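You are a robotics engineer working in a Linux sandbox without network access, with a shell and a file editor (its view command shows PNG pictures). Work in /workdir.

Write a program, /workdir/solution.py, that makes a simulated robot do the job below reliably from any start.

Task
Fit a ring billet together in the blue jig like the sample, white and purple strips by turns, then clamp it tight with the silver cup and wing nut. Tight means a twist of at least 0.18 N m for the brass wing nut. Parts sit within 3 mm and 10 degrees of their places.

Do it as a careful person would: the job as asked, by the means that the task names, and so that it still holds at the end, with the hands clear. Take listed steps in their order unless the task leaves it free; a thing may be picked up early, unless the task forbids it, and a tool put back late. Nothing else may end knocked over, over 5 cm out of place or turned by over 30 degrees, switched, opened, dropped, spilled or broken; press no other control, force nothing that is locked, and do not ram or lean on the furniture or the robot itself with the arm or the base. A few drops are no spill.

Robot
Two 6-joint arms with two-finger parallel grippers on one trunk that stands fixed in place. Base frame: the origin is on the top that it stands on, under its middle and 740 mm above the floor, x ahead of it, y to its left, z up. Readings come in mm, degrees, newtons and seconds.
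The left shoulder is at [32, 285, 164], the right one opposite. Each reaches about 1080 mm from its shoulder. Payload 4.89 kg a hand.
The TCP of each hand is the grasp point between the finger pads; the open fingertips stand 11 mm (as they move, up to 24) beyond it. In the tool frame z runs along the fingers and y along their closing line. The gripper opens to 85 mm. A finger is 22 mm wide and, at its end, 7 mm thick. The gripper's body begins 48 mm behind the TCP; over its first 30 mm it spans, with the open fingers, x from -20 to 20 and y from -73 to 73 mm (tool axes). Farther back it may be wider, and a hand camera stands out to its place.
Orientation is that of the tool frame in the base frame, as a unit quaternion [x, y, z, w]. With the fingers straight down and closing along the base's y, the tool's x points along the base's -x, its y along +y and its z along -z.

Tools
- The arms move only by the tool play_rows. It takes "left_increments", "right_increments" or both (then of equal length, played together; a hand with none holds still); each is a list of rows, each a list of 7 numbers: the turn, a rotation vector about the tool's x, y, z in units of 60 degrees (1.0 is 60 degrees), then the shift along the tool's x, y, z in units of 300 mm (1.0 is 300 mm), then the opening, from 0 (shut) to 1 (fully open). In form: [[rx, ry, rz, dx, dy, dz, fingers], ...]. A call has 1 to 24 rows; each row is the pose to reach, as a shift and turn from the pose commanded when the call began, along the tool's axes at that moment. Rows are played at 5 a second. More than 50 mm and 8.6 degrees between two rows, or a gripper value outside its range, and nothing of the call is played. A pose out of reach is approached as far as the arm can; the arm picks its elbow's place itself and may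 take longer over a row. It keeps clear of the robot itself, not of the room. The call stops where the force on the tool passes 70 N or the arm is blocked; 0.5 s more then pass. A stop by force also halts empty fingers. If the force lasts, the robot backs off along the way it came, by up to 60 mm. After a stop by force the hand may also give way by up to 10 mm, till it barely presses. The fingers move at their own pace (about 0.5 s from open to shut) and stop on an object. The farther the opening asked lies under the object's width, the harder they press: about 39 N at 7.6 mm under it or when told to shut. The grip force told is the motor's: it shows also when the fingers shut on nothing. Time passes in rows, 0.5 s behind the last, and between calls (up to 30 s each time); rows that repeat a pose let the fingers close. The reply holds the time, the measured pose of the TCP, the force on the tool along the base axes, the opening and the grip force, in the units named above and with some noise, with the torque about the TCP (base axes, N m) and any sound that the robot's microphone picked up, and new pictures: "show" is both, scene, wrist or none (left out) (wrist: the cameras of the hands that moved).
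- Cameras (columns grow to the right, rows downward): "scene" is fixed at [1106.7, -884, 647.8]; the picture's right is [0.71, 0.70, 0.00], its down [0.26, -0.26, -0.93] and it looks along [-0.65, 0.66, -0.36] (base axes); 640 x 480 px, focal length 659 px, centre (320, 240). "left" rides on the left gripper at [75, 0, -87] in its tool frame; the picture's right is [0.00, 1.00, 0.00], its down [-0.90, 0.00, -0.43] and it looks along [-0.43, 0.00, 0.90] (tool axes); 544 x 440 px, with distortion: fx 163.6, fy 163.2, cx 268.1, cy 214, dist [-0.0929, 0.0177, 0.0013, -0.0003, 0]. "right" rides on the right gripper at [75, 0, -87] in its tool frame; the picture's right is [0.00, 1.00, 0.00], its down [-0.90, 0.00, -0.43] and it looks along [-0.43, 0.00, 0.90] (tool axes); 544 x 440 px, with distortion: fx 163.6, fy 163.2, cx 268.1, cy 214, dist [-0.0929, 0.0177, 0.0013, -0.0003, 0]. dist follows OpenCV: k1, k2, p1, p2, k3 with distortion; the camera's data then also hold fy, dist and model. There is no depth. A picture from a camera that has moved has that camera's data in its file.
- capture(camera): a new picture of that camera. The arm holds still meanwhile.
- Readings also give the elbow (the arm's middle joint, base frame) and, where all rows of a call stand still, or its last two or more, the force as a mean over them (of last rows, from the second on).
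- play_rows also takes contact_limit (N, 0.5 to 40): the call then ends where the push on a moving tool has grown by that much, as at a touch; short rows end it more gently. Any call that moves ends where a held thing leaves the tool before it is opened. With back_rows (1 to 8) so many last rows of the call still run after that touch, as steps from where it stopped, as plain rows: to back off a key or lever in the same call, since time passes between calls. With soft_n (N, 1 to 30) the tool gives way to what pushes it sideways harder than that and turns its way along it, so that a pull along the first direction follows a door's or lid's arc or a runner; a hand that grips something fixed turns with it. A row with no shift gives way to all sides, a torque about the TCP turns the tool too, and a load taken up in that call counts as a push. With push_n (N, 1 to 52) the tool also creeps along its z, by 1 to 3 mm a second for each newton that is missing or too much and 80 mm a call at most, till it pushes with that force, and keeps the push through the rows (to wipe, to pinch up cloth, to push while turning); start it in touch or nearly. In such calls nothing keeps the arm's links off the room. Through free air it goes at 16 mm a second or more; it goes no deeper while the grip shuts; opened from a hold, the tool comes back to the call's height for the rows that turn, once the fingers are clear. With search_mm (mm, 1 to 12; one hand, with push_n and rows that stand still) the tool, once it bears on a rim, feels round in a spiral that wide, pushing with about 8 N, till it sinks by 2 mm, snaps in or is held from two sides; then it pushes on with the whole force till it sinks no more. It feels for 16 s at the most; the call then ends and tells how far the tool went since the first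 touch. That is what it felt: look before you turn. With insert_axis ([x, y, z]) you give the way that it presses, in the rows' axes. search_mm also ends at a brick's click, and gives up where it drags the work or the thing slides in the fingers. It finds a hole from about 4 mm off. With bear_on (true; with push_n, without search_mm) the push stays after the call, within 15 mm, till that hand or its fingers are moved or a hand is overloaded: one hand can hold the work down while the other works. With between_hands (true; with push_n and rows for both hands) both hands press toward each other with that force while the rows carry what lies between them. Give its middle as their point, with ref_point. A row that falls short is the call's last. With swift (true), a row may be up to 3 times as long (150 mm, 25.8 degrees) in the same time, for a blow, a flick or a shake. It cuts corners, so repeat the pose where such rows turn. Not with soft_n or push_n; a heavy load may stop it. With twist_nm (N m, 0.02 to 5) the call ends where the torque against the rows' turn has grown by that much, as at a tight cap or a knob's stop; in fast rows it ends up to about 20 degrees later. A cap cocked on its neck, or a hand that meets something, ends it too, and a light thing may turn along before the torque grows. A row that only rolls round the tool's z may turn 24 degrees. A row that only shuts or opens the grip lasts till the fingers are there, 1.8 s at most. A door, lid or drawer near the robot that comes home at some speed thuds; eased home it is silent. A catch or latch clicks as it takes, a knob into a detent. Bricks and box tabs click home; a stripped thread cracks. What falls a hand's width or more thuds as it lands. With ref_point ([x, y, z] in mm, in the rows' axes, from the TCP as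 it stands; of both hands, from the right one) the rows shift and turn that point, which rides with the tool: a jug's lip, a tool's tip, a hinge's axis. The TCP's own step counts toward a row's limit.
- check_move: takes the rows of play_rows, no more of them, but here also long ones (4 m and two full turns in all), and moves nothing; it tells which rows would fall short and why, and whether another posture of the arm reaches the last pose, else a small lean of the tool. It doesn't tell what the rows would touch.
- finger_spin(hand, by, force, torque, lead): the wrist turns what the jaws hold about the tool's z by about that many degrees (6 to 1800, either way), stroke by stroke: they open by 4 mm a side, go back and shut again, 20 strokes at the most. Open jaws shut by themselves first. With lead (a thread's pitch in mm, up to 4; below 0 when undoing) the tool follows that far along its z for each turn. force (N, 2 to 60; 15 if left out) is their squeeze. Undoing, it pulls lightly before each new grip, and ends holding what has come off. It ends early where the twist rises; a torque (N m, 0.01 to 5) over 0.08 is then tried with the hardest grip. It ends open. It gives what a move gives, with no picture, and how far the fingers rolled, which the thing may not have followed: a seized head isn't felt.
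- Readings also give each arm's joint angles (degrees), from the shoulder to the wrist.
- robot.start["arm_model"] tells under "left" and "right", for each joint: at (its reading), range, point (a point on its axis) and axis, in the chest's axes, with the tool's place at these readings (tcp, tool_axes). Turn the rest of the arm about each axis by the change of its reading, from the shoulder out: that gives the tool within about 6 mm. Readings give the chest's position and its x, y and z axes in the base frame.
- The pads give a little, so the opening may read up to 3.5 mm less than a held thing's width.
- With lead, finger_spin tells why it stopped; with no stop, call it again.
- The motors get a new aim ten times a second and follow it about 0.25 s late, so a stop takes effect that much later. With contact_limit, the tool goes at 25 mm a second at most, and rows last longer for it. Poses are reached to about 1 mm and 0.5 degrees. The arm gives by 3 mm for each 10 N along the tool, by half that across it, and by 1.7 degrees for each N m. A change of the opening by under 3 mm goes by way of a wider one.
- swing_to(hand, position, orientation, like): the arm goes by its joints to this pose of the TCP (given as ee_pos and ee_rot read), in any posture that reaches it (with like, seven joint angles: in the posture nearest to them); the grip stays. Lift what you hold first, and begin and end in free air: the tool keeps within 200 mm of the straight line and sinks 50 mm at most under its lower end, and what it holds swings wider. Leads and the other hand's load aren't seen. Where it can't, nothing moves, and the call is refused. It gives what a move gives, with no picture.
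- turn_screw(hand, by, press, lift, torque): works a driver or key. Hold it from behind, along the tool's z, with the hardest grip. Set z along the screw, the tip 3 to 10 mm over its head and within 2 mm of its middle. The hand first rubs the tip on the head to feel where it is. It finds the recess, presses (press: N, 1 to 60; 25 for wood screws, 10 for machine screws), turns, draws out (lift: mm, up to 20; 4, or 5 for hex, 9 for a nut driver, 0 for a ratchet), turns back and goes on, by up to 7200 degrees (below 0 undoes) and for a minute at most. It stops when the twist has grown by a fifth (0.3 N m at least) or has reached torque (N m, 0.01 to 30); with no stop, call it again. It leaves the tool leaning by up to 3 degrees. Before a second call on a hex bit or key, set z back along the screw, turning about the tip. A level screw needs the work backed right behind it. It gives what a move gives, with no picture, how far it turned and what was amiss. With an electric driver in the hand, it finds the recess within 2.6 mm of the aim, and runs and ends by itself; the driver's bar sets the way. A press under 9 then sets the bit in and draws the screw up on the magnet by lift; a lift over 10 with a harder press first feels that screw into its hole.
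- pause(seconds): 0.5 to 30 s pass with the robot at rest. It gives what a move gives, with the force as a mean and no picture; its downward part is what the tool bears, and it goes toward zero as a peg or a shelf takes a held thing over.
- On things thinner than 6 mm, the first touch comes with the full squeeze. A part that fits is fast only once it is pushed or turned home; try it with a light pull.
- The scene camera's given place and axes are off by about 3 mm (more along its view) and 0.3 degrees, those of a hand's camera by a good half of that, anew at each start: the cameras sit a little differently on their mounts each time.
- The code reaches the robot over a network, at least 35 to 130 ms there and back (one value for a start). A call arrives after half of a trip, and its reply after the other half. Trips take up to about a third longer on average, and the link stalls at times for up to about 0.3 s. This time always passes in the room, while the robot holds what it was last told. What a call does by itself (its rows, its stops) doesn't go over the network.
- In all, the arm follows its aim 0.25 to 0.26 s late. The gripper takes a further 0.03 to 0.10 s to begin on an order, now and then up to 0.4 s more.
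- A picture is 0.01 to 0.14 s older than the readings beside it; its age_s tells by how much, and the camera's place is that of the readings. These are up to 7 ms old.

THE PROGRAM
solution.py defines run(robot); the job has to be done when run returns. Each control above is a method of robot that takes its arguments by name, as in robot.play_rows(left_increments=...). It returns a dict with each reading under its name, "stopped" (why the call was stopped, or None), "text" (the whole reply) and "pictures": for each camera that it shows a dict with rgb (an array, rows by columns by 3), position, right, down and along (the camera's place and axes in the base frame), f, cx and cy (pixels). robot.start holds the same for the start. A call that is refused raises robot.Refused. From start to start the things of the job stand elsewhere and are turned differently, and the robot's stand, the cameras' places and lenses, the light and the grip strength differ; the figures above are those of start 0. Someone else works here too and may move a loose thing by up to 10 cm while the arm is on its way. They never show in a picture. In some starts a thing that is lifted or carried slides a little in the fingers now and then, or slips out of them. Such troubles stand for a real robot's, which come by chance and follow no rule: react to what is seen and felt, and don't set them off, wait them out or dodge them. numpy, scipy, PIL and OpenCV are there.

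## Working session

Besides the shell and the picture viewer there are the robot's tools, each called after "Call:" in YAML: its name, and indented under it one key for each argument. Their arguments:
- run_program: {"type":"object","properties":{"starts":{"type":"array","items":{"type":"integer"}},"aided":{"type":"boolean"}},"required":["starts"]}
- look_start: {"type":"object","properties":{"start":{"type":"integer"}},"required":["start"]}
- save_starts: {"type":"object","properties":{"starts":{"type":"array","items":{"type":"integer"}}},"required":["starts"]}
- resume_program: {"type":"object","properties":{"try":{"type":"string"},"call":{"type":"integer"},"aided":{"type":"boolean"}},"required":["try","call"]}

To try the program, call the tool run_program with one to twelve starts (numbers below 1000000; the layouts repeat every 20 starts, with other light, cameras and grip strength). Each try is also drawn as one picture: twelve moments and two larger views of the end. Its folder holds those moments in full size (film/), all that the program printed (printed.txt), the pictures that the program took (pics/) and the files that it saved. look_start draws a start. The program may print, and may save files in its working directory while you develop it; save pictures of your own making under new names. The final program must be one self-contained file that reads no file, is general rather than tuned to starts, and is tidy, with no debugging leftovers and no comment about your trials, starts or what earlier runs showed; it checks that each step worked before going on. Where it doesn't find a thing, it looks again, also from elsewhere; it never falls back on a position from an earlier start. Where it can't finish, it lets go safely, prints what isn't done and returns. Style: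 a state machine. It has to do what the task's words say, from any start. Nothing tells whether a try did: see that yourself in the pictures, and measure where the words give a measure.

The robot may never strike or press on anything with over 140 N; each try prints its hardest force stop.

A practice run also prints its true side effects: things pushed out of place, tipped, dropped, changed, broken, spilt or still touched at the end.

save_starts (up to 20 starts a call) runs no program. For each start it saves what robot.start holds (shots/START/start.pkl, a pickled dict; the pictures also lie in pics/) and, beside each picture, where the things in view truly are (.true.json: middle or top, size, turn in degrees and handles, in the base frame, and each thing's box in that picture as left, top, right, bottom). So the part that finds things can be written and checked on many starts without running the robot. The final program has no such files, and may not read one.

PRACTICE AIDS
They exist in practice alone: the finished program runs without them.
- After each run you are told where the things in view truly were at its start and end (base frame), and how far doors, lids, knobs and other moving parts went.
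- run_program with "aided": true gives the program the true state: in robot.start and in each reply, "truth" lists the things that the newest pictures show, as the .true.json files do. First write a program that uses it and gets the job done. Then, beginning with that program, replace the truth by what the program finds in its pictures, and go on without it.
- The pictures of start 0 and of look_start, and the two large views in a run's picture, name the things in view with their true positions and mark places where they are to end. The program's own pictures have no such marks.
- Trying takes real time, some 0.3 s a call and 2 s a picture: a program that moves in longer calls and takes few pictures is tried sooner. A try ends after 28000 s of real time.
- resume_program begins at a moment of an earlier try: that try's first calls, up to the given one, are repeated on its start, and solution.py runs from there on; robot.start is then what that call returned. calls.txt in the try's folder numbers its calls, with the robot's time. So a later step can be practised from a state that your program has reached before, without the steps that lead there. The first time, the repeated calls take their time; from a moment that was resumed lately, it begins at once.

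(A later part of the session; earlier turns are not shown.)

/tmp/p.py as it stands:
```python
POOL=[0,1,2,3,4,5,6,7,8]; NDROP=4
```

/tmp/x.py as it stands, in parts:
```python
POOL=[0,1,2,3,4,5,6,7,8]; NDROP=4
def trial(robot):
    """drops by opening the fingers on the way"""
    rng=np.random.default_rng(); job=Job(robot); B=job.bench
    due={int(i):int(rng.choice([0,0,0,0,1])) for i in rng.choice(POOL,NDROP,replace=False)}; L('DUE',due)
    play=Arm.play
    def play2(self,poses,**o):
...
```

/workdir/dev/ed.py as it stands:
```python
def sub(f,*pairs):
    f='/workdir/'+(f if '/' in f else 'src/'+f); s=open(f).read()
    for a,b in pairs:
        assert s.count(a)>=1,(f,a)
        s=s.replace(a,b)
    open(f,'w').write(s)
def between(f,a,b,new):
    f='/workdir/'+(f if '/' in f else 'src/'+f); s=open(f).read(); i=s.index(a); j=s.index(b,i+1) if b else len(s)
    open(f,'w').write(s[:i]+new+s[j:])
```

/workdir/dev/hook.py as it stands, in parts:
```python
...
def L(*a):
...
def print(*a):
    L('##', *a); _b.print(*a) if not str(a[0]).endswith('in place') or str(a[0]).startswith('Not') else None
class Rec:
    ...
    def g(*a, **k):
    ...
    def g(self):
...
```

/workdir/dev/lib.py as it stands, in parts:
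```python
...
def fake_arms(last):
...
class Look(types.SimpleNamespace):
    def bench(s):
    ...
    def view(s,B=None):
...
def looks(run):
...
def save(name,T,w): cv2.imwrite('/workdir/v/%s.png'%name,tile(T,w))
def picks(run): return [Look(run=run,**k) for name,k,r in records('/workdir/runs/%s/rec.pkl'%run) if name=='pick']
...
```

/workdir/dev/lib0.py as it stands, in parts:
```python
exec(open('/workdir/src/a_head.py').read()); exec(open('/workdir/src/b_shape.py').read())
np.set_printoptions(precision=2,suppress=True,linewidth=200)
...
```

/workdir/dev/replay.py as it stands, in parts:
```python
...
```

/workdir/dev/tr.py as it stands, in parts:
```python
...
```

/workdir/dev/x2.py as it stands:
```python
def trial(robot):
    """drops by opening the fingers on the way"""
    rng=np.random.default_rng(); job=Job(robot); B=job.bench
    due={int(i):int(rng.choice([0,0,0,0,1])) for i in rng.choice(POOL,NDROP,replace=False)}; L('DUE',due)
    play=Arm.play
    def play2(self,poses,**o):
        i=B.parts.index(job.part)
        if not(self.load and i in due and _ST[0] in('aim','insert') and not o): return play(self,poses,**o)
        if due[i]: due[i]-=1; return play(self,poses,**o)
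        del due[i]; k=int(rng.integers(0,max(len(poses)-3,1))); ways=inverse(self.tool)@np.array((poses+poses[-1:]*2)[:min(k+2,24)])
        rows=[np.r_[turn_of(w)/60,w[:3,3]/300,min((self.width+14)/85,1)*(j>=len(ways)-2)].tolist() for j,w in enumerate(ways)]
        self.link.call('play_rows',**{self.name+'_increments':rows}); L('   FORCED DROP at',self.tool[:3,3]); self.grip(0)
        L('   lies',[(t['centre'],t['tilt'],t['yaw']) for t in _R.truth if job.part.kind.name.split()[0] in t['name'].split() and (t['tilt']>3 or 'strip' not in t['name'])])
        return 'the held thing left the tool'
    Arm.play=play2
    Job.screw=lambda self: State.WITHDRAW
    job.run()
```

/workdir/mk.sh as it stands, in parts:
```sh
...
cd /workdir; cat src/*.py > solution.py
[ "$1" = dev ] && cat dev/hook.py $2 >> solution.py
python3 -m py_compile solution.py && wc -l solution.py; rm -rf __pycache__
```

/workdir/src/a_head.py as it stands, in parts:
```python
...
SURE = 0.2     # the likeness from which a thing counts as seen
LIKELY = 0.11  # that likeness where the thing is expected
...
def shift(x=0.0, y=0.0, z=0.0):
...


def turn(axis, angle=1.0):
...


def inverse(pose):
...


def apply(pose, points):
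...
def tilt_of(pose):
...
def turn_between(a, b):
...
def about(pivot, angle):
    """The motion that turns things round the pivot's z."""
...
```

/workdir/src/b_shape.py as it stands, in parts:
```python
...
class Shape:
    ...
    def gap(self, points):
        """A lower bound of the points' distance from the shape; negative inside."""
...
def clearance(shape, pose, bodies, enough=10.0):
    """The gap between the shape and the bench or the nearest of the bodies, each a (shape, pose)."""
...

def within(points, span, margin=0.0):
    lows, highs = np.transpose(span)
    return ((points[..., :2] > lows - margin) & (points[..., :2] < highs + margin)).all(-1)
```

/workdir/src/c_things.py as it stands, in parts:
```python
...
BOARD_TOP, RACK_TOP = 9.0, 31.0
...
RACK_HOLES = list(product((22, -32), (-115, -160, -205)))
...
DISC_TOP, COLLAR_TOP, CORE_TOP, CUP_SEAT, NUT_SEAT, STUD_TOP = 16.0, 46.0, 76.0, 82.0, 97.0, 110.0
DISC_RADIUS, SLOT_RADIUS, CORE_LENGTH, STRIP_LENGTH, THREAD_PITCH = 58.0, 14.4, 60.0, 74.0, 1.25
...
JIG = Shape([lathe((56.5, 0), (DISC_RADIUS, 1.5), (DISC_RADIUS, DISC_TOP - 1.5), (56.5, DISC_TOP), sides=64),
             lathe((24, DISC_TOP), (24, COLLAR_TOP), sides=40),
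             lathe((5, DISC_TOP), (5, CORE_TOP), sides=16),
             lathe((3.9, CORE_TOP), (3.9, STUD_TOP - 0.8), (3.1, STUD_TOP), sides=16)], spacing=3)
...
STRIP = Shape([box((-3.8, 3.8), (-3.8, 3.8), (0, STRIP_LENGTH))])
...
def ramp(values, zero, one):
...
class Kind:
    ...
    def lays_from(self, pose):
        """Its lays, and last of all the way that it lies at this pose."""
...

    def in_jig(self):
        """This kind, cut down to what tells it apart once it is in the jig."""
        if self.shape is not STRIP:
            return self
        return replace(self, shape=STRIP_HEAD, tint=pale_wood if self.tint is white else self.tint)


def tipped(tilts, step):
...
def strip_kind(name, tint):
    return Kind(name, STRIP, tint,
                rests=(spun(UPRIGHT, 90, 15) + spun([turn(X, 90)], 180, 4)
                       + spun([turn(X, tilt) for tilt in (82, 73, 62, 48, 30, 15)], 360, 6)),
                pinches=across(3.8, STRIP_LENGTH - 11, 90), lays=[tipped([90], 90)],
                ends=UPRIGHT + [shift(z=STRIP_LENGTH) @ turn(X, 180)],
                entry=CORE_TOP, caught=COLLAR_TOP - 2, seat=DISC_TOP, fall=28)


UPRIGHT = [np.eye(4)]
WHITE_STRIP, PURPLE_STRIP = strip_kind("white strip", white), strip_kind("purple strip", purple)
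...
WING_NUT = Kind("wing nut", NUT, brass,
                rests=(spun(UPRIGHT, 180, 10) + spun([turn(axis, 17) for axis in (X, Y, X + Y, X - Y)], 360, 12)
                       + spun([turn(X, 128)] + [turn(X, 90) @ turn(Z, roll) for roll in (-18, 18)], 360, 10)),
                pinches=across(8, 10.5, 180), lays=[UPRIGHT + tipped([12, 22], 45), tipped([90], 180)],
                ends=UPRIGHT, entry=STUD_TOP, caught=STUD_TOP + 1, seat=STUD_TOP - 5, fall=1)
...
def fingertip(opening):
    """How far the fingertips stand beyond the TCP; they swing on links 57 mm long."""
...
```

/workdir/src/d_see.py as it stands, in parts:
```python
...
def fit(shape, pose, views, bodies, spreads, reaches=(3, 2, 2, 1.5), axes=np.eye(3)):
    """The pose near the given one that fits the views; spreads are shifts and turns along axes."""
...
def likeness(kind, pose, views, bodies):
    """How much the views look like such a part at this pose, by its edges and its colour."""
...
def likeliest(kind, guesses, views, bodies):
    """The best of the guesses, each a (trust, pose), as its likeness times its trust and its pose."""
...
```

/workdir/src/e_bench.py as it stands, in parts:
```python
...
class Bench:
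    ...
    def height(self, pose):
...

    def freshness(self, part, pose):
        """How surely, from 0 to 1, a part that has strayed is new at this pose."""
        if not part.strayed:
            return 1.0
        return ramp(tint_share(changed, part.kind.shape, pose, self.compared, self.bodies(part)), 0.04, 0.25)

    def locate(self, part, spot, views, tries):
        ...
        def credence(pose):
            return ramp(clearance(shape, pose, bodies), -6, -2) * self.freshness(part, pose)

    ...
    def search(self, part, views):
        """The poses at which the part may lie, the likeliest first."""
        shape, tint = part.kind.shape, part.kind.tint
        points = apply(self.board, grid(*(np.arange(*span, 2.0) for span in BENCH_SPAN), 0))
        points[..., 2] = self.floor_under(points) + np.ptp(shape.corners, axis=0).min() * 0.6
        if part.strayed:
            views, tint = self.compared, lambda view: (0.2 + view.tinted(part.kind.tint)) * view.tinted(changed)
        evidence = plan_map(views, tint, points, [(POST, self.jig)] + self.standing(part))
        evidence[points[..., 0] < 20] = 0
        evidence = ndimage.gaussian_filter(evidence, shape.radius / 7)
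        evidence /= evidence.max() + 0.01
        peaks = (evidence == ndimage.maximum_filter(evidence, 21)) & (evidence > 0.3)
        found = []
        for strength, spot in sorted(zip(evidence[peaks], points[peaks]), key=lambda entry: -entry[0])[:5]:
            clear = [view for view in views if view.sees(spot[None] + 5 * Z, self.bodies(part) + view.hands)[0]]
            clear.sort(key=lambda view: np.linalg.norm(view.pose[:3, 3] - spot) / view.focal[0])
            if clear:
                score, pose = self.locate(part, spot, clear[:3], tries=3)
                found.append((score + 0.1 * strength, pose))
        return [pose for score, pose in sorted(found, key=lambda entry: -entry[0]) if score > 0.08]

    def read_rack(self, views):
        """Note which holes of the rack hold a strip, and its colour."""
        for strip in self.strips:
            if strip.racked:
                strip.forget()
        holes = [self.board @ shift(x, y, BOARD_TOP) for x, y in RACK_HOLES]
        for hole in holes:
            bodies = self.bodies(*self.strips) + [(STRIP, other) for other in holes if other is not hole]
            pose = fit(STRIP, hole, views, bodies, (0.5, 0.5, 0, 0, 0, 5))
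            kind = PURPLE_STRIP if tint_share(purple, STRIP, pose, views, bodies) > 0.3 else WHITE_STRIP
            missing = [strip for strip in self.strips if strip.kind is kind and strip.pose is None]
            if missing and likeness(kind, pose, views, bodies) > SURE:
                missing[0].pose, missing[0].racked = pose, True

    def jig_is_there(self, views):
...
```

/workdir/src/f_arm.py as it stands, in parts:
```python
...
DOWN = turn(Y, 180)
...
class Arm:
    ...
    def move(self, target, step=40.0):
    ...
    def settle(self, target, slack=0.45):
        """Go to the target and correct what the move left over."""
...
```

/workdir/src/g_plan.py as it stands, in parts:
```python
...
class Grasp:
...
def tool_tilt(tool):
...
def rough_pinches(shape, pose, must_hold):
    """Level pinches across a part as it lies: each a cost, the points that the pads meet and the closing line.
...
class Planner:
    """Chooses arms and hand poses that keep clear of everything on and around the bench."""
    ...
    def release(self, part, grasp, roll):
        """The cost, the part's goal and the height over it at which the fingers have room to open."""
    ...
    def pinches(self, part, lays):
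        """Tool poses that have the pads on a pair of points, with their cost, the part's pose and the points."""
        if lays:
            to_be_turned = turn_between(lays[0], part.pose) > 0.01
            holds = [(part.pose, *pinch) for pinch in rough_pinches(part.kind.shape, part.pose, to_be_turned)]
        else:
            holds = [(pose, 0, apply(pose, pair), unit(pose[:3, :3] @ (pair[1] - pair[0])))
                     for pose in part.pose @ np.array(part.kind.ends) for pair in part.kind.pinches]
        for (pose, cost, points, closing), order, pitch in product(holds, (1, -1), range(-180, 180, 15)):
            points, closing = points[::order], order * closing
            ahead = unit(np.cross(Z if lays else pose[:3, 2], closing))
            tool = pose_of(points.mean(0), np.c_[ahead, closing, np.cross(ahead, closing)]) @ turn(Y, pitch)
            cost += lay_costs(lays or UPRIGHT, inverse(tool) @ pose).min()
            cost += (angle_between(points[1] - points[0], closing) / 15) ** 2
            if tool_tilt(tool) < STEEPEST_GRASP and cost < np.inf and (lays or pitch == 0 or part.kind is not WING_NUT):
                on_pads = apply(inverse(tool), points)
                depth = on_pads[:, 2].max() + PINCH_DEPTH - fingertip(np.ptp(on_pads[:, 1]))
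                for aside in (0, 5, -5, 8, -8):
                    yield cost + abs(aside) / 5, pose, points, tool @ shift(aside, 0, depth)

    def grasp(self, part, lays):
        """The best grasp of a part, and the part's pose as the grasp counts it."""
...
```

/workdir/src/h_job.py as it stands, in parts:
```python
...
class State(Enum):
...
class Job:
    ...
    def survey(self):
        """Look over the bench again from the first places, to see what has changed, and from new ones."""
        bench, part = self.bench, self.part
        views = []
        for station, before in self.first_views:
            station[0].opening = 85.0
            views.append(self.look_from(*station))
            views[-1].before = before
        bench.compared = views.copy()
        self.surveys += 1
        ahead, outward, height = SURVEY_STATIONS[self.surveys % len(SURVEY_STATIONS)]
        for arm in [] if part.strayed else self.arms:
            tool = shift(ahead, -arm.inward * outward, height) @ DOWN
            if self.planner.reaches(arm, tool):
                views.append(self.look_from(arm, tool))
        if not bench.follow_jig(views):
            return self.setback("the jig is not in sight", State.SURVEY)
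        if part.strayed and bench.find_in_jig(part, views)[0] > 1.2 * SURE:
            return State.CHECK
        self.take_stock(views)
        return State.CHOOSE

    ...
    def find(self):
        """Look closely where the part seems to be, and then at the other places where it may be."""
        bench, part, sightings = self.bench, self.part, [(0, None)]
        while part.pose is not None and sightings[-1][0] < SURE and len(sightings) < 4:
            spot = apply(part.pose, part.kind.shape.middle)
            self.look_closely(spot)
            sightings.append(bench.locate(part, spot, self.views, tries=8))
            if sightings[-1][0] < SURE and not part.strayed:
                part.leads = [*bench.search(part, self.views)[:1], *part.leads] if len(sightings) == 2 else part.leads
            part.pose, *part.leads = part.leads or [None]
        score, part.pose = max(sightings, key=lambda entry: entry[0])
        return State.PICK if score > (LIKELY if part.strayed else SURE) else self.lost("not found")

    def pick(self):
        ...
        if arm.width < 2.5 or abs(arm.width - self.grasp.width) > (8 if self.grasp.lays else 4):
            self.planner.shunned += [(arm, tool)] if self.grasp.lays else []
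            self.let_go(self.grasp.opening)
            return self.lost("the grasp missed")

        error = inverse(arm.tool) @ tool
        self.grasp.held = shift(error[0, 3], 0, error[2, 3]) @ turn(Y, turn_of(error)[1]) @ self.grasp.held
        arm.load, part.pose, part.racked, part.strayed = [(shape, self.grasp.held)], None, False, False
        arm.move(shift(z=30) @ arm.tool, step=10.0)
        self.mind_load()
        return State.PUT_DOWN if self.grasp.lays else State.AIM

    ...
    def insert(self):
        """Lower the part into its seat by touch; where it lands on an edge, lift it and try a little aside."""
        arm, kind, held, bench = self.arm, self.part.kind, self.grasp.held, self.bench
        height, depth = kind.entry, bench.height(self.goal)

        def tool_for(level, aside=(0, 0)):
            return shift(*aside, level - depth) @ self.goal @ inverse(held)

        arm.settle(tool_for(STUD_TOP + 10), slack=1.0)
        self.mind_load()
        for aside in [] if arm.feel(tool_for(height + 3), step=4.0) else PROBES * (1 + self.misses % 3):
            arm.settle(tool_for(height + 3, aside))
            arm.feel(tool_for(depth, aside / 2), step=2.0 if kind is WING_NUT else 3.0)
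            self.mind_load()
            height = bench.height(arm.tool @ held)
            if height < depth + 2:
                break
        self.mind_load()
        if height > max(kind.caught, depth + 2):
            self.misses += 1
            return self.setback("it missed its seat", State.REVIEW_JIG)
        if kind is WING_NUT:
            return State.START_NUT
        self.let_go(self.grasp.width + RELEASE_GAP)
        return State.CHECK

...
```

View /workdir/v/a.png

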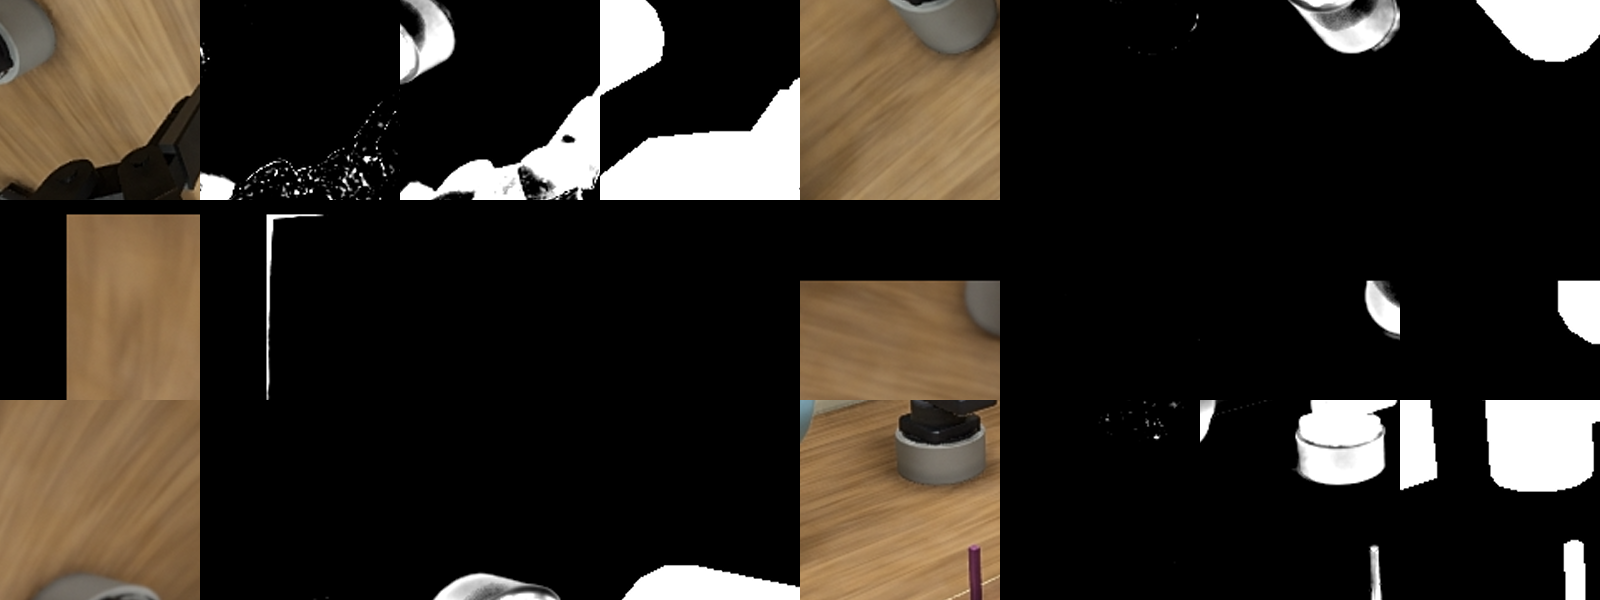

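```bash
cd /workdir/dev; python3 tr.py 015_start78 37 330 core | grep slotted | sed 's/\.0//g' | cut -c1-150; python3 - <<'E'
from lib import *
Ls=looks('015_start78'); s=[l for l in Ls if l.state=='survey']
T=[cv2.resize(l.view().pic['rgb'][:,:,::-1],(600,460)) for l in (s[0],s[5],s[10])]
save('a',T,3)
E
```

```text
37 play l [211.5, 53.1, 91.2] [0.9, -0.2, 0] 36.6  ('slotted', [211, 54, 60], 0, -173)
38 play l [226.6, 45.2, 200.9] [-0.6, 0.6, 1.2] 50.8  ('slotted', [248, -8, 27], 90, -140)
39 play l [226.6, 45.2, 200.8] [-0.4, 0, 0.4] 0  ('slotted', [68, -106, 18], 90, -150)
40 play l [365.6, 184.2, 302.3] [-0.4, -0.6, 0.4] 84.7  ('slotted', [-147, -229, 18], 90, -150)
42 play l [337.2, -53.2, 168.9] [0.1, 0.3, -0.3] 84.7  ('slotted', [-197, -257, 18], 90, 30)
```

View /workdir/v/a.png

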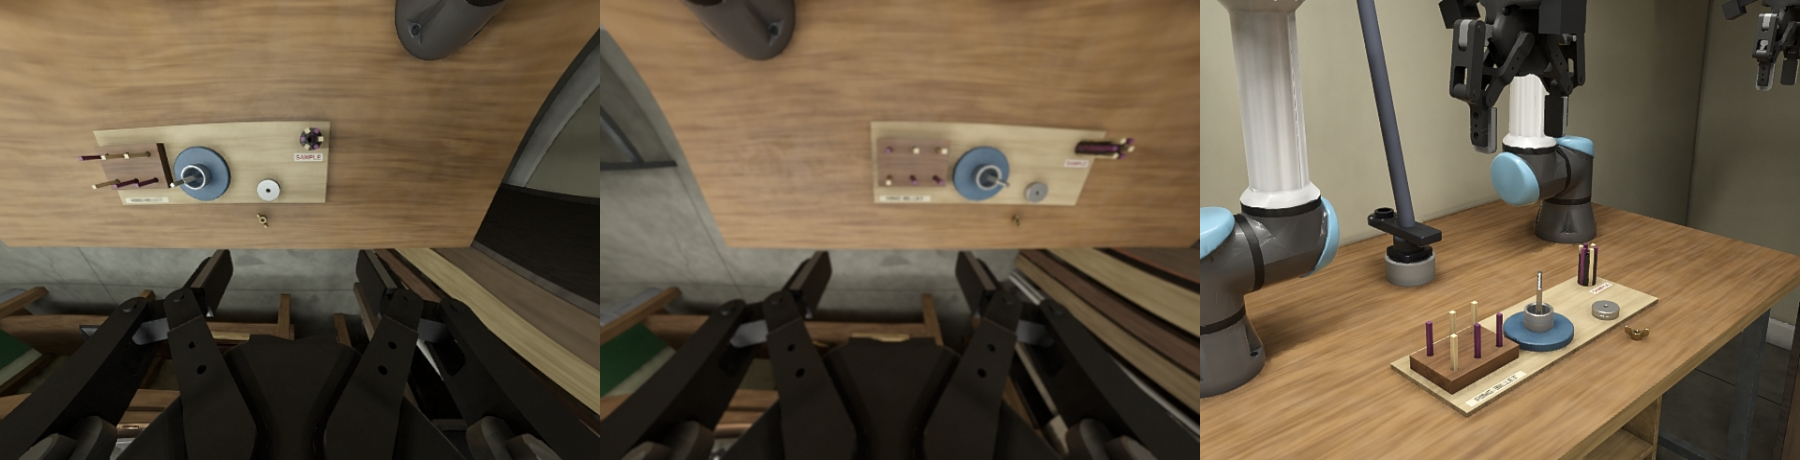

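```bash
cd /workdir/dev; cat > t23.py <<'E'
from lib import *
P=[];N=[]
for run in sorted(glob.glob('/workdir/runs/015_start*'))[int(sys.argv[1])::2]:
    run=os.path.basename(run); Ls=looks(run); groups=[]
    for a,l in zip([None]+Ls,Ls):
        if l.state in('calibrate','survey'):
            if a is None or a.state!=l.state: groups.append([])
            groups[-1].append(l)
    for ls in groups[:6]:
        B=ls[-1].bench(); V=[l.view(B) for l in ls]; TT=[t for l in ls for t in l.truth if 'strip' in t['name']]
        holes=[B.board@shift(x,y,BOARD_TOP) for x,y in RACK_HOLES]
        for hole in holes:
            bodies=B.bodies(*B.strips)+[(STRIP,o) for o in holes if o is not hole]
            pose=fit(STRIP,hole,V,bodies,(.5,.5,0,0,0,5)); t=[t['name'][0] for t in TT if np.linalg.norm(apply(hole,STRIP.middle)-t['centre'])<4]
            for k in (WHITE_STRIP,PURPLE_STRIP):
                (P if t and t[0]==k.name[0] else N).append((likeness(k,pose,V,bodies),likeness(k.in_jig(),pose,V,bodies),k is WHITE_STRIP,bool(t)))
P,N=np.array(P),np.array(N)
for w in (1,0): print('white' if w else 'purple','pos min',P[P[:,2]==w].min(0)[:2],'empty max',N[(N[:,2]==w)&(N[:,3]==0)].max(0)[:2],'other colour max',N[(N[:,2]==w)&(N[:,3]==1)].max(0)[:2])
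E
python3 t23.py 0 > /tmp/a.txt & cd /workdir/dev; python3 t23.py 1; wait; cat /tmp/a.txt
cat > t24.py <<'E'
from lib import *
import lib
l=picks('015_start72')[-1]; B=l.bench(); part=B.parts[l.part]; arms=fake_arms(l.last); P=Planner(B,arms)
for a in arms:
  for pitch in (-45,-30,-15,0,15,30,45):
    out=[]
    for aside in (0,5,-5,8,-8):
        tool=shift(z=63)@DOWN@turn(Y,pitch)@shift(aside,0,8-fingertip(8)); r=P.release(part,Grasp(a,inverse(tool),8,24,None),0)
        out.append(None if r is None else round(r[1][1]))
    print(a.name,pitch,out)
E
python3 t24.py
```

```text
white pos min [0.39 0.35] empty max [0.08 0.11] other colour max [0.12 0.  ]
purple pos min [0.45 0.23] empty max [0.21 0.08] other colour max [0. 0.]
white pos min [0.42 0.37] empty max [0.04 0.06] other colour max [0.12 0.  ]
purple pos min [0.45 0.24] empty max [0.   0.03] other colour max [0. 0.]
left -45 [None, None, None, None, None]
left -30 [None, 22, None, 22, 23]
left -15 [None, 21, 23, 22, 21]
left 0 [None, 22, 22, 21, 21]
left 15 [None, 23, 21, 21, 22]
left 30 [None, None, 22, 23, 22]
left 45 [None, None, None, None, None]
right -45 [None, None, None, None, None]
right -30 [None, 22, None, 22, 23]
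right -15 [None, 21, 23, 22, 21]
right 0 [None, 22, 22, 21, 21]
right 15 [None, 23, 21, 21, 22]
right 30 [None, None, 22, 23, 22]
right 45 [None, None, None, None, None]
```

```bash
cd /workdir && python3 - <<'E'
import sys; sys.path.insert(0,'dev')
from ed import *
sub('g_plan.py',
("""        if lays:
            to_be_turned = turn_between(lays[0], part.pose) > 0.01
            holds = [(part.pose, *pinch) for pinch in rough_pinches(part.kind.shape, part.pose, to_be_turned)]
""","""        poses = part.pose @ np.array(part.kind.ends)
        if lays:
            holds = [(pose, *pinch) for pose in poses
                     for pinch in rough_pinches(part.kind.shape, pose, must_hold=turn_between(lays[0], pose) > 0.01)]
"""),("for pose in part.pose @ np.array(part.kind.ends) for pair","for pose in poses for pair"))
sub('c_things.py',("lays=[tipped([90], 90)],","lays=[UPRIGHT, tipped([90], 90)],"),
("def in_jig(self):","def by_head(self):"),("This kind, cut down to what tells it apart once it is in the jig.","This kind, cut down to what tells it apart where it stands in the rack or in the jig."))
sub('b_shape.py',("def within(",'''def overlap(shape, pose, bodies):
    """The share of the shape that lies inside the bench or the bodies."""
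    points = apply(pose, shape.inside)
    gaps = [points[:, 2]] + [body.gap(apply(inverse(place), points)) for body, place in bodies]
    return np.mean(np.min(gaps, axis=0) < -0.5)


def within('''))
sub('e_bench.py',(".in_jig()",".by_head()"),
("return ramp(clearance(shape, pose, bodies), -6, -2) * self.freshness(part, pose)",
 "gap = clearance(shape, pose, bodies)\n            resting = ramp(gap, -6, -2) * ramp(gap, 8, 3) * ramp(overlap(shape, pose, bodies), 0.35, 0.1)\n            return resting * self.freshness(part, pose)"),
("        if not part.strayed:\n            return 1.0","        if not self.sought_by_change(part):\n            return 1.0"),
("        if part.strayed:\n            views, tint","        if self.sought_by_change(part):\n            views, tint"),
("    def freshness(self","    def sought_by_change(self, part):\n        return part.strayed and bool(self.compared)\n\n    def freshness(self"),
("""            missing = [strip for strip in self.strips if strip.kind is kind and strip.pose is None]
            if missing and likeness(kind, pose, views, bodies) > SURE:
                missing[0].pose, missing[0].racked = pose, True
""","""            unplaced = [strip for strip in self.strips if strip.kind is kind and strip.pose is None]
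            if unplaced and likeness(kind, pose, views, bodies) > SURE and likeness(kind.by_head(), pose, views, bodies) > LIKELY:
                strip = min(unplaced, key=lambda strip: strip.strayed)
                strip.pose, strip.racked = pose, True
"""))
sub('h_job.py',
("""        bench.compared = views.copy()
        self.surveys += 1
""","""        bench.compared = [] if self.surveys % 2 else views.copy()  # a part that fell back on its place shows no change
        self.surveys += 1
"""),
("for arm in [] if part.strayed else self.arms:","for arm in [] if bench.sought_by_change(part) else self.arms:"),
("(LIKELY if part.strayed else SURE)","(LIKELY if bench.sought_by_change(part) else SURE)"),
("""        arm.move(shift(z=30) @ arm.tool, step=10.0)
""","""        self.surveys = 0
        arm.move(shift(z=30) @ arm.tool, step=10.0)
"""),
("""        height, depth = kind.entry, bench.height(self.goal)
""","""        height, depth = kind.entry, bench.height(self.goal)
        outward = (self.goal - bench.jig)[:2, 3] / SLOT_RADIUS
"""),("arm.settle(tool_for(height + 3, aside))","arm.settle(tool_for(height + 3, aside + 0.6 * outward * (height > COLLAR_TOP + 3)))"))
E
cd dev; cat > t24.py <<'E'
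from lib import *
for run,idx in (('015_start72',-1),('015_start72',-11),('013_start56',-3),('013_start60',-2)):
    l=picks(run)[idx]; B=l.bench(); part=B.parts[l.part]; P=Planner(B,fake_arms(l.last)); t=time.time()
    r=next(filter(None,(P.grasp(part,x) for x in (None,*part.kind.lays_from(part.pose)))),None); g=r[0]; e=P.release(part,g,0)
    print(part.kind.name,'%s jig=%d w=%d at %s tooltilt %.0f -> goal tilt %.0f lift %.0f tool %.0f'%(g.arm.name,g.lays is None,g.width,inverse(g.held)[:3,3],tool_tilt(r[1]@inverse(g.held)),tilt_of(e[1][0]),e[1][1],tool_tilt(e[1][0]@inverse(g.held))),round(time.time()-t))
E
python3 t24.py; cd ..; dev/lg.sh 015_start73 150 | grep -B9 -A5 'stands proud'
```

```text
purple strip left jig=0 w=8 at [ 0.   21.47 45.19] tooltilt 30 -> goal tilt 0 lift 1 tool 60 4
purple strip left jig=0 w=8 at [ 0.   21.47 45.19] tooltilt 30 -> goal tilt 0 lift 0 tool 60 5
wing nut left jig=0 w=16 at [-3.66 -2.11 26.76] tooltilt 15 -> goal tilt 0 lift 0 tool 15 0
wing nut left jig=0 w=16 at [-3.66 -2.11 26.76] tooltilt 15 -> goal tilt 0 lift 0 tool 15 0
PICK purple c322 t=520
 grasp left jig=True w=8/24 at [0. 16.6 77.2] pitch 30 posture [-26. 617.4 -13.6 54.6 -30.4 19.8]
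 locate_near 0.49 d=0.4 [310.6 -12.5 12.8] tilt 90.0 yaw 99.6 | err [-0.4 0.5 -0.2] tilt 90 yaw -73.0
AIM purple c331 t=541
 locate_held 0.48 d=[-3.4 0. 1.3] [0. -2.6 0.] [294.3 57. 179.] tilt 2.4 yaw -109.0 | err [0.3 0. -0.] tilt 2 yaw 161.0
INSERT purple c337 t=550
CHECK purple c350 t=569
 follow_billet [282.2 60.1 55.] tilt 0.0 yaw 41.0 | err [0.2 0.1 0.] tilt 0 yaw 101.0
 find_in_jig 0.31 h=18.7 [295.8 55.1 64.7] tilt 0.0 yaw -20.1 | err [-0.2 0.1 2.7] tilt 0 yaw 161.0
## purple: it stands proud
PRESS purple c355 t=578
 c361 l [301.0, 53.4, 122.7] F [-1.5, 0.8, 5.4] Tz 0.02 w 0.1
 c362 l [301.0, 53.4, 122.7] F [0.0, 0.4, 5.2] Tz -0.03 w 0.1 {}
## purple: in place
FIND cup c363 t=590
```

```bash
cd /workdir && python3 - <<'E'
import sys; sys.path.insert(0,'dev')
from ed import *
sub('e_bench.py',("        return likeliest(kind.by_head(), [(1.0, pose) for pose in poses], views, bodies)",
"""        trusts = [1.0 if kind is WING_NUT or abs(self.height(pose) - kind.seat) < 1 else 0.88 for pose in poses]
        return likeliest(kind.by_head(), zip(trusts, poses), views, bodies)"""))
sub('dev/x2.py',("    Job.screw=","""    pick=Job.pick; jig_at=int(rng.integers(0,9)) if MOVEJIG else -1
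    def pick2(self):
        nonlocal jig_at
        s=pick(self)
        if s is State.AIM and rng.random()<SLIDE:
            d=rng.uniform(-1,1,3)*(4,5,12); self.grasp.held=shift(d[0],0,d[1]+14)@turn(Y,d[2])@shift(z=-14)@self.grasp.held; L('   FAKE SLIDE',d)
        if s is State.AIM and B.parts.index(self.part)==jig_at:
            jig_at=-1; m=about(B.jig,rng.uniform(-30,30))@shift(*rng.uniform(-1,1,2)*rng.choice([8,45])); B.jig=m@B.jig; L('   FAKE JIG',B.jig[:3,3])
            for p in B.parts:
                if p.fitted: p.pose=m@p.pose
        return s
    Job.pick=pick2
    Job.screw="""))
sub('dev/hook.py',("_b.print(*a) if not str(a[0]).endswith('in place') or str(a[0]).startswith('Not') else None","_b.print(str(a[0])[:60]) if str(a[0]).startswith(('Not','Done')) else None"))
E
echo "POOL=[0,1,2,3,4,5,6,7,7,7,8,8,8]; NDROP=4; MOVEJIG=1; SLIDE=.4" > /tmp/p.py; cat /tmp/p.py dev/x2.py > /tmp/x.py; ./mk.sh dev /tmp/x.py
cat > dev/sb.sh <<'E'
#!/bin/bash
# sb.sh NNN : setbacks per try
for r in /workdir/runs/$1_start*; do echo "== ${r##*/}"; grep -e '^##' -e FORCED -e 'FAKE JIG' -e ' lies ' -e Error $r/log.txt | grep -v 'in place$' | sed 's/## //; s/ strip//; s/  */ /g; s/\.0//g; s/it slipped out of the fingers/slipped/; s/FORCED DROP at.*/FD/' | cut -c1-70 | uniq -c | sed 's/^ *1 //; s/^ *//' | tr '\n' ';'; echo; done
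E
chmod +x dev/sb.sh
```

```text
1827 solution.py
```

Call:
run_program:
  starts: [81,85,86,92,95,97]
  aided: true

```text
start 81: the program ran to its end; ended at 1190 s after 614 calls; force stops 0; side effects: none; picture: runs/016_start81/film.png
truly, at the start (base frame, mm): blue billet jig middle [282.0, 60.0, 64.0], turned 90.0 degrees; slotted black core middle [420.0, 235.0, 30.0], turned -111.0 degrees; white maple strip middle [304.0, -145.0, 46.0], turned 90.0 degrees; purple purpleheart strip middle [304.0, -100.0, 46.0], turned 90.0 degrees; white maple strip middle [250.0, -100.0, 46.0], turned 90.0 degrees; purple purpleheart strip middle [304.0, -55.0, 46.0], turned 90.0 degrees; white maple strip middle [250.0, -55.0, 46.0], turned 90.0 degrees; purple purpleheart strip middle [250.0, -145.0, 46.0], turned 90.0 degrees; silver clamp cup middle [452.0, 133.0, 8.0], turned -89.0 degrees; brass wing nut middle [352.0, 274.0, 19.0], turned -41.0 degrees; glued sample billet middle [232.0, 260.0, 46.0], turned 90.0 degrees; ring billet board middle [282.0, 60.0, 16.0], turned 90.0 degrees
truly, at the end (base frame, mm): blue billet jig middle [282.0, 60.0, 64.0], turned 90.0 degrees; slotted black core middle [282.0, 60.0, 55.0], turned -134.0 degrees; white maple strip middle [292.0, 71.0, 62.0], turned 136.0 degrees; purple purpleheart strip middle [296.0, 56.0, 62.0], turned 75.0 degrees; white maple strip middle [254.0, -99.0, 46.0], turned 90.0 degrees; purple purpleheart strip middle [272.0, 50.0, 62.0], turned 132.0 degrees; white maple strip middle [268.0, 64.0, 62.0], turned 75.0 degrees; purple purpleheart strip middle [250.0, -145.0, 46.0], turned 90.0 degrees; silver clamp cup middle [452.0, 133.0, 8.0], turned -89.0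 degrees; brass wing nut middle [352.0, 274.0, 19.0], turned -41.0 degrees
Not done: a white strip is not in place; a purple strip is n

start 85: the program ran to its end; ended at 570 s after 396 calls; force stops 0; side effects: none; picture: runs/016_start85/film.png
truly, at the start (base frame, mm): blue billet jig middle [332.0, 60.0, 64.0], turned 90.0 degrees; slotted black core middle [193.0, 122.0, 18.0], turned 3.0 degrees; white maple strip middle [354.0, -145.0, 46.0], turned 90.0 degrees; purple purpleheart strip middle [354.0, -100.0, 46.0], turned 90.0 degrees; white maple strip middle [300.0, -100.0, 46.0], turned 90.0 degrees; purple purpleheart strip middle [354.0, -55.0, 46.0], turned 90.0 degrees; white maple strip middle [300.0, -55.0, 46.0], turned 90.0 degrees; purple purpleheart strip middle [300.0, -145.0, 46.0], turned 90.0 degrees; silver clamp cup middle [490.0, 135.0, 8.0], turned -40.0 degrees; brass wing nut middle [510.0, 216.0, 10.0], turned 85.0 degrees; glued sample billet middle [282.0, 260.0, 46.0], turned 90.0 degrees; ring billet board middle [332.0, 60.0, 16.0], turned 90.0 degrees
truly, at the end (base frame, mm): blue billet jig middle [332.0, 60.0, 64.0], turned 90.0 degrees; slotted black core middle [332.0, 60.0, 55.0], turned 30.0 degrees; white maple strip middle [345.0, 67.0, 62.0], turned 119.0 degrees; purple purpleheart strip middle [344.0, 53.0, 62.0], turned 58.0 degrees; white maple strip middle [332.0, 45.0, 62.0], turned 88.0 degrees; silver clamp cup middle [332.0, 61.0, 98.0], turned -66.0 degrees; brass wing nut middle [332.0, 60.0, 123.0], turned -87.0 degrees
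Not done: a wing nut is not in place; the wing nut is not ti

start 86: the program ran to its end; ended at 1185 s after 720 calls; force stops 0; side effects: none; picture: runs/016_start86/film.png
truly, at the start (base frame, mm): blue billet jig middle [232.0, 110.0, 64.0], turned 90.0 degrees; slotted black core middle [399.0, 44.0, 30.0], turned -76.0 degrees; white maple strip middle [254.0, -95.0, 46.0], turned 90.0 degrees; purple purpleheart strip middle [254.0, -50.0, 46.0], turned 90.0 degrees; white maple strip middle [200.0, -50.0, 46.0], turned 90.0 degrees; purple purpleheart strip middle [254.0, -5.0, 46.0], turned 90.0 degrees; white maple strip middle [200.0, -5.0, 46.0], turned 90.0 degrees; purple purpleheart strip middle [200.0, -95.0, 46.0], turned 90.0 degrees; silver clamp cup middle [393.0, 136.0, 8.0], turned -42.0 degrees; brass wing nut middle [266.0, 338.0, 19.0], turned 163.0 degrees
truly, at the end (base frame, mm): blue billet jig middle [232.0, 110.0, 64.0], turned 90.0 degrees; slotted black core middle [233.0, 110.0, 55.0], turned -41.0 degrees; purple purpleheart strip middle [222.0, 120.0, 62.0], turned 48.0 degrees; white maple strip middle [236.0, 124.0, 62.0], turned 166.0 degrees; purple purpleheart strip middle [246.0, 114.0, 62.0], turned 17.0 degrees; white maple strip middle [243.0, 100.0, 62.0], turned -132.0 degrees; purple purpleheart strip middle [230.0, 96.0, 62.0], turned -10.0 degrees; silver clamp cup middle [233.0, 110.0, 98.0], turned -61.0 degrees; brass wing nut middle [232.0, 110.0, 123.0], turned -160.0 degrees
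Not done: a wing nut is not in place; the wing nut is not ti

start 92: the program ran to its end; ended at 1278 s after 657 calls; force stops 0; side effects: none; picture: runs/016_start92/film.png
truly, at the start (base frame, mm): blue billet jig middle [282.0, 10.0, 64.0], turned 90.0 degrees; slotted black core middle [433.0, -117.0, 30.0], turned 24.0 degrees; white maple strip middle [304.0, -195.0, 46.0], turned 90.0 degrees; purple purpleheart strip middle [304.0, -150.0, 46.0], turned 90.0 degrees; white maple strip middle [250.0, -150.0, 46.0], turned 90.0 degrees; purple purpleheart strip middle [304.0, -105.0, 46.0], turned 90.0 degrees; white maple strip middle [250.0, -105.0, 46.0], turned 90.0 degrees; purple purpleheart strip middle [250.0, -195.0, 46.0], turned 90.0 degrees; silver clamp cup middle [333.0, 163.0, 17.0], turned -53.0 degrees; brass wing nut middle [248.0, 336.0, 10.0], turned 60.0 degrees; ring billet board middle [282.0, 10.0, 16.0], turned 90.0 degrees
truly, at the end (base frame, mm): blue billet jig middle [282.0, 10.0, 64.0], turned 90.0 degrees; slotted black core middle [282.0, 9.0, 55.0], turned 43.0 degrees; white maple strip middle [296.0, 6.0, 62.0], turned -17.0 degrees; purple purpleheart strip middle [293.0, 20.0, 62.0], turned 133.0 degrees; white maple strip middle [279.0, 23.0, 62.0], turned 13.0 degrees; purple purpleheart strip middle [268.0, 14.0, 62.0], turned 73.0 degrees; white maple strip middle [272.0, 0.0, 62.0], turned 133.0 degrees; purple purpleheart strip middle [253.0, -196.0, 46.0], turned 90.0 degrees; silver clamp cup middle [333.0, 163.0, 17.0], turned -53.0 degrees; brass wing nut middle [248.0, 336.0, 10.0], turned 60.0 degrees
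Not done: a purple strip is not in place; a cup is not in pl

start 95: the program ran to its end; ended at 928 s after 448 calls; force stops 0; side effects: none; picture: runs/016_start95/film.png
truly, at the start (base frame, mm): blue billet jig middle [301.0, 100.0, 64.0], turned -92.0 degrees; slotted black core middle [486.0, 52.0, 30.0], turned -22.0 degrees; white maple strip middle [354.0, -145.0, 46.0], turned 90.0 degrees; purple purpleheart strip middle [354.0, -100.0, 46.0], turned 90.0 degrees; white maple strip middle [300.0, -100.0, 46.0], turned 90.0 degrees; purple purpleheart strip middle [354.0, -55.0, 46.0], turned 90.0 degrees; white maple strip middle [300.0, -55.0, 46.0], turned 90.0 degrees; purple purpleheart strip middle [300.0, -145.0, 46.0], turned 90.0 degrees; silver clamp cup middle [481.0, 139.0, 8.0], turned 79.0 degrees; brass wing nut middle [502.0, 263.0, 10.0], turned 37.0 degrees; glued sample billet middle [282.0, 260.0, 46.0], turned 90.0 degrees; ring billet board middle [332.0, 60.0, 16.0], turned 90.0 degrees
truly, at the end (base frame, mm): blue billet jig middle [301.0, 100.0, 64.0], turned -92.0 degrees; slotted black core middle [301.0, 100.0, 55.0], turned -33.0 degrees; white maple strip middle [288.0, 94.0, 62.0], turned 28.0 degrees; purple purpleheart strip middle [354.0, -104.0, 46.0], turned 90.0 degrees; white maple strip middle [300.0, -100.0, 46.0], turned 90.0 degrees; purple purpleheart strip middle [312.0, 106.0, 91.0], turned 117.0 degrees; white maple strip middle [300.0, -55.0, 46.0], turned 90.0 degrees; purple purpleheart strip middle [300.0, -145.0, 46.0], turned 90.0 degrees; silver clamp cup middle [481.0, 139.0, 8.0], turned 79.0 degrees; brass wing nut middle [502.0, 263.0, 10.0], turned 37.0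 degrees
Not done: a purple strip is not in place; a white strip is n

start 97: the program ran to its end; ended at 823 s after 549 calls; force stops 0; side effects: none; picture: runs/016_start97/film.png
truly, at the start (base frame, mm): blue billet jig middle [276.0, 53.0, 64.0], turned 85.0 degrees; slotted black core middle [427.0, 15.0, 30.0], turned -45.0 degrees; white maple strip middle [304.0, -145.0, 46.0], turned 90.0 degrees; purple purpleheart strip middle [304.0, -100.0, 46.0], turned 90.0 degrees; white maple strip middle [250.0, -100.0, 46.0], turned 90.0 degrees; purple purpleheart strip middle [304.0, -55.0, 46.0], turned 90.0 degrees; white maple strip middle [250.0, -55.0, 46.0], turned 90.0 degrees; purple purpleheart strip middle [250.0, -145.0, 46.0], turned 90.0 degrees; silver clamp cup middle [446.0, 121.0, 8.0], turned -126.0 degrees; brass wing nut middle [415.0, 329.0, 10.0], turned -104.0 degrees; ring billet board middle [282.0, 60.0, 16.0], turned 90.0 degrees; glued sample billet middle [232.0, 260.0, 46.0], turned 90.0 degrees
truly, at the end (base frame, mm): blue billet jig middle [276.0, 53.0, 64.0], turned 85.0 degrees; slotted black core middle [276.0, 53.0, 55.0], turned -56.0 degrees; white maple strip middle [284.0, 41.0, 62.0], turned 125.0 degrees; purple purpleheart strip middle [269.0, 40.0, 62.0], turned 64.0 degrees; purple purpleheart strip middle [291.0, 54.0, 62.0], turned 93.0 degrees; silver clamp cup middle [276.0, 53.0, 98.0], turned -142.0 degrees; brass wing nut middle [276.0, 53.0, 123.0], turned 100.0 degrees
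Not done: a wing nut is not in place; the wing nut is not ti
```

```bash
cd /workdir; dev/sb.sh 016
```

```text
== 016_start81
FAKE JIG [316.5 77.9 9. ];purple: the jig has moved;FD;lies [([254, -99, 46], 10, 90)];white: slipped;5 white: not found;white: the grasp missed;2 white: not found;white: the grasp missed;white: not found;Not done: a white is not in place; a purple strip is not in place; a c;
== 016_start85
FAKE JIG [332. 68.3 9. ];white: the jig has moved;FD;lies [([467, 91, 8], 0, -56)];cup: slipped;FD;lies [([461, 159, 10], 0, 83)];wing nut: slipped;Not done: a wing nut is not in place; the wing nut is not tight;
== 016_start86
FD;lies [([425, 86, 18], 90, -34)];core: slipped;purple: put down for a better grasp;purple: slipped;white: put down for a better grasp;FD;lies [([343, -210, 4], 90, -161)];white: slipped;FAKE JIG [234.4 110. 9. ];white: the jig has moved;purple: put down for a better grasp;purple: the grasp missed;purple: put down for a better grasp;purple: it is no longer there;purple: put down for a better grasp;FD;lies [([364, 147, 8], 0, -42)];cup: slipped;FD;lies [([261, 257, 19], 0, -118)];2 wing nut: slipped;wing nut: a move failed (stopped in row 1 (right hand): the held thing;wing nut: slipped;wing nut: a move failed (stopped in row 1 (right hand): the held thing;Not done: a wing nut is not in place; the wing nut is not tight;
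== 016_start92
white: put down for a better grasp;FD;lies [];purple: slipped;FD;lies [([242, -68, 13], 90, -61)];white: slipped;white: put down for a better grasp;FD;lies [([253, -196, 46], 6, 90)];purple: slipped;4 purple: not found;purple: the grasp missed;purple: not found;purple: the grasp missed;3 purple: not found;Not done: a purple is not in place; a cup is not in place; a wing nut ;
== 016_start95
FD;lies [([365, 16, 13], 90, -7)];white: slipped;FD;lies [([354, -104, 46], 10, 90), ([312, 106, 91], 11, 117)];purple: slipped;6 purple: not found;purple: it is no longer there;purple: the grasp missed;2 purple: not found;Not done: a purple is not in place; a white strip is not in place; a p;
== 016_start97
FD;lies [([276, 53, 55], 0, -55)];core: slipped;FAKE JIG [265.1 60.1 9. ];FD;lies [];white: slipped;white: it missed its seat;cup: slipped;cup: not found;FD;lies [([446, 121, 8], 0, -124)];cup: slipped;cup: not found;FD;lies [([396, 216, 10], 0, -86)];wing nut: slipped;Not done: a wing nut is not in place; the wing nut is not tight;
```

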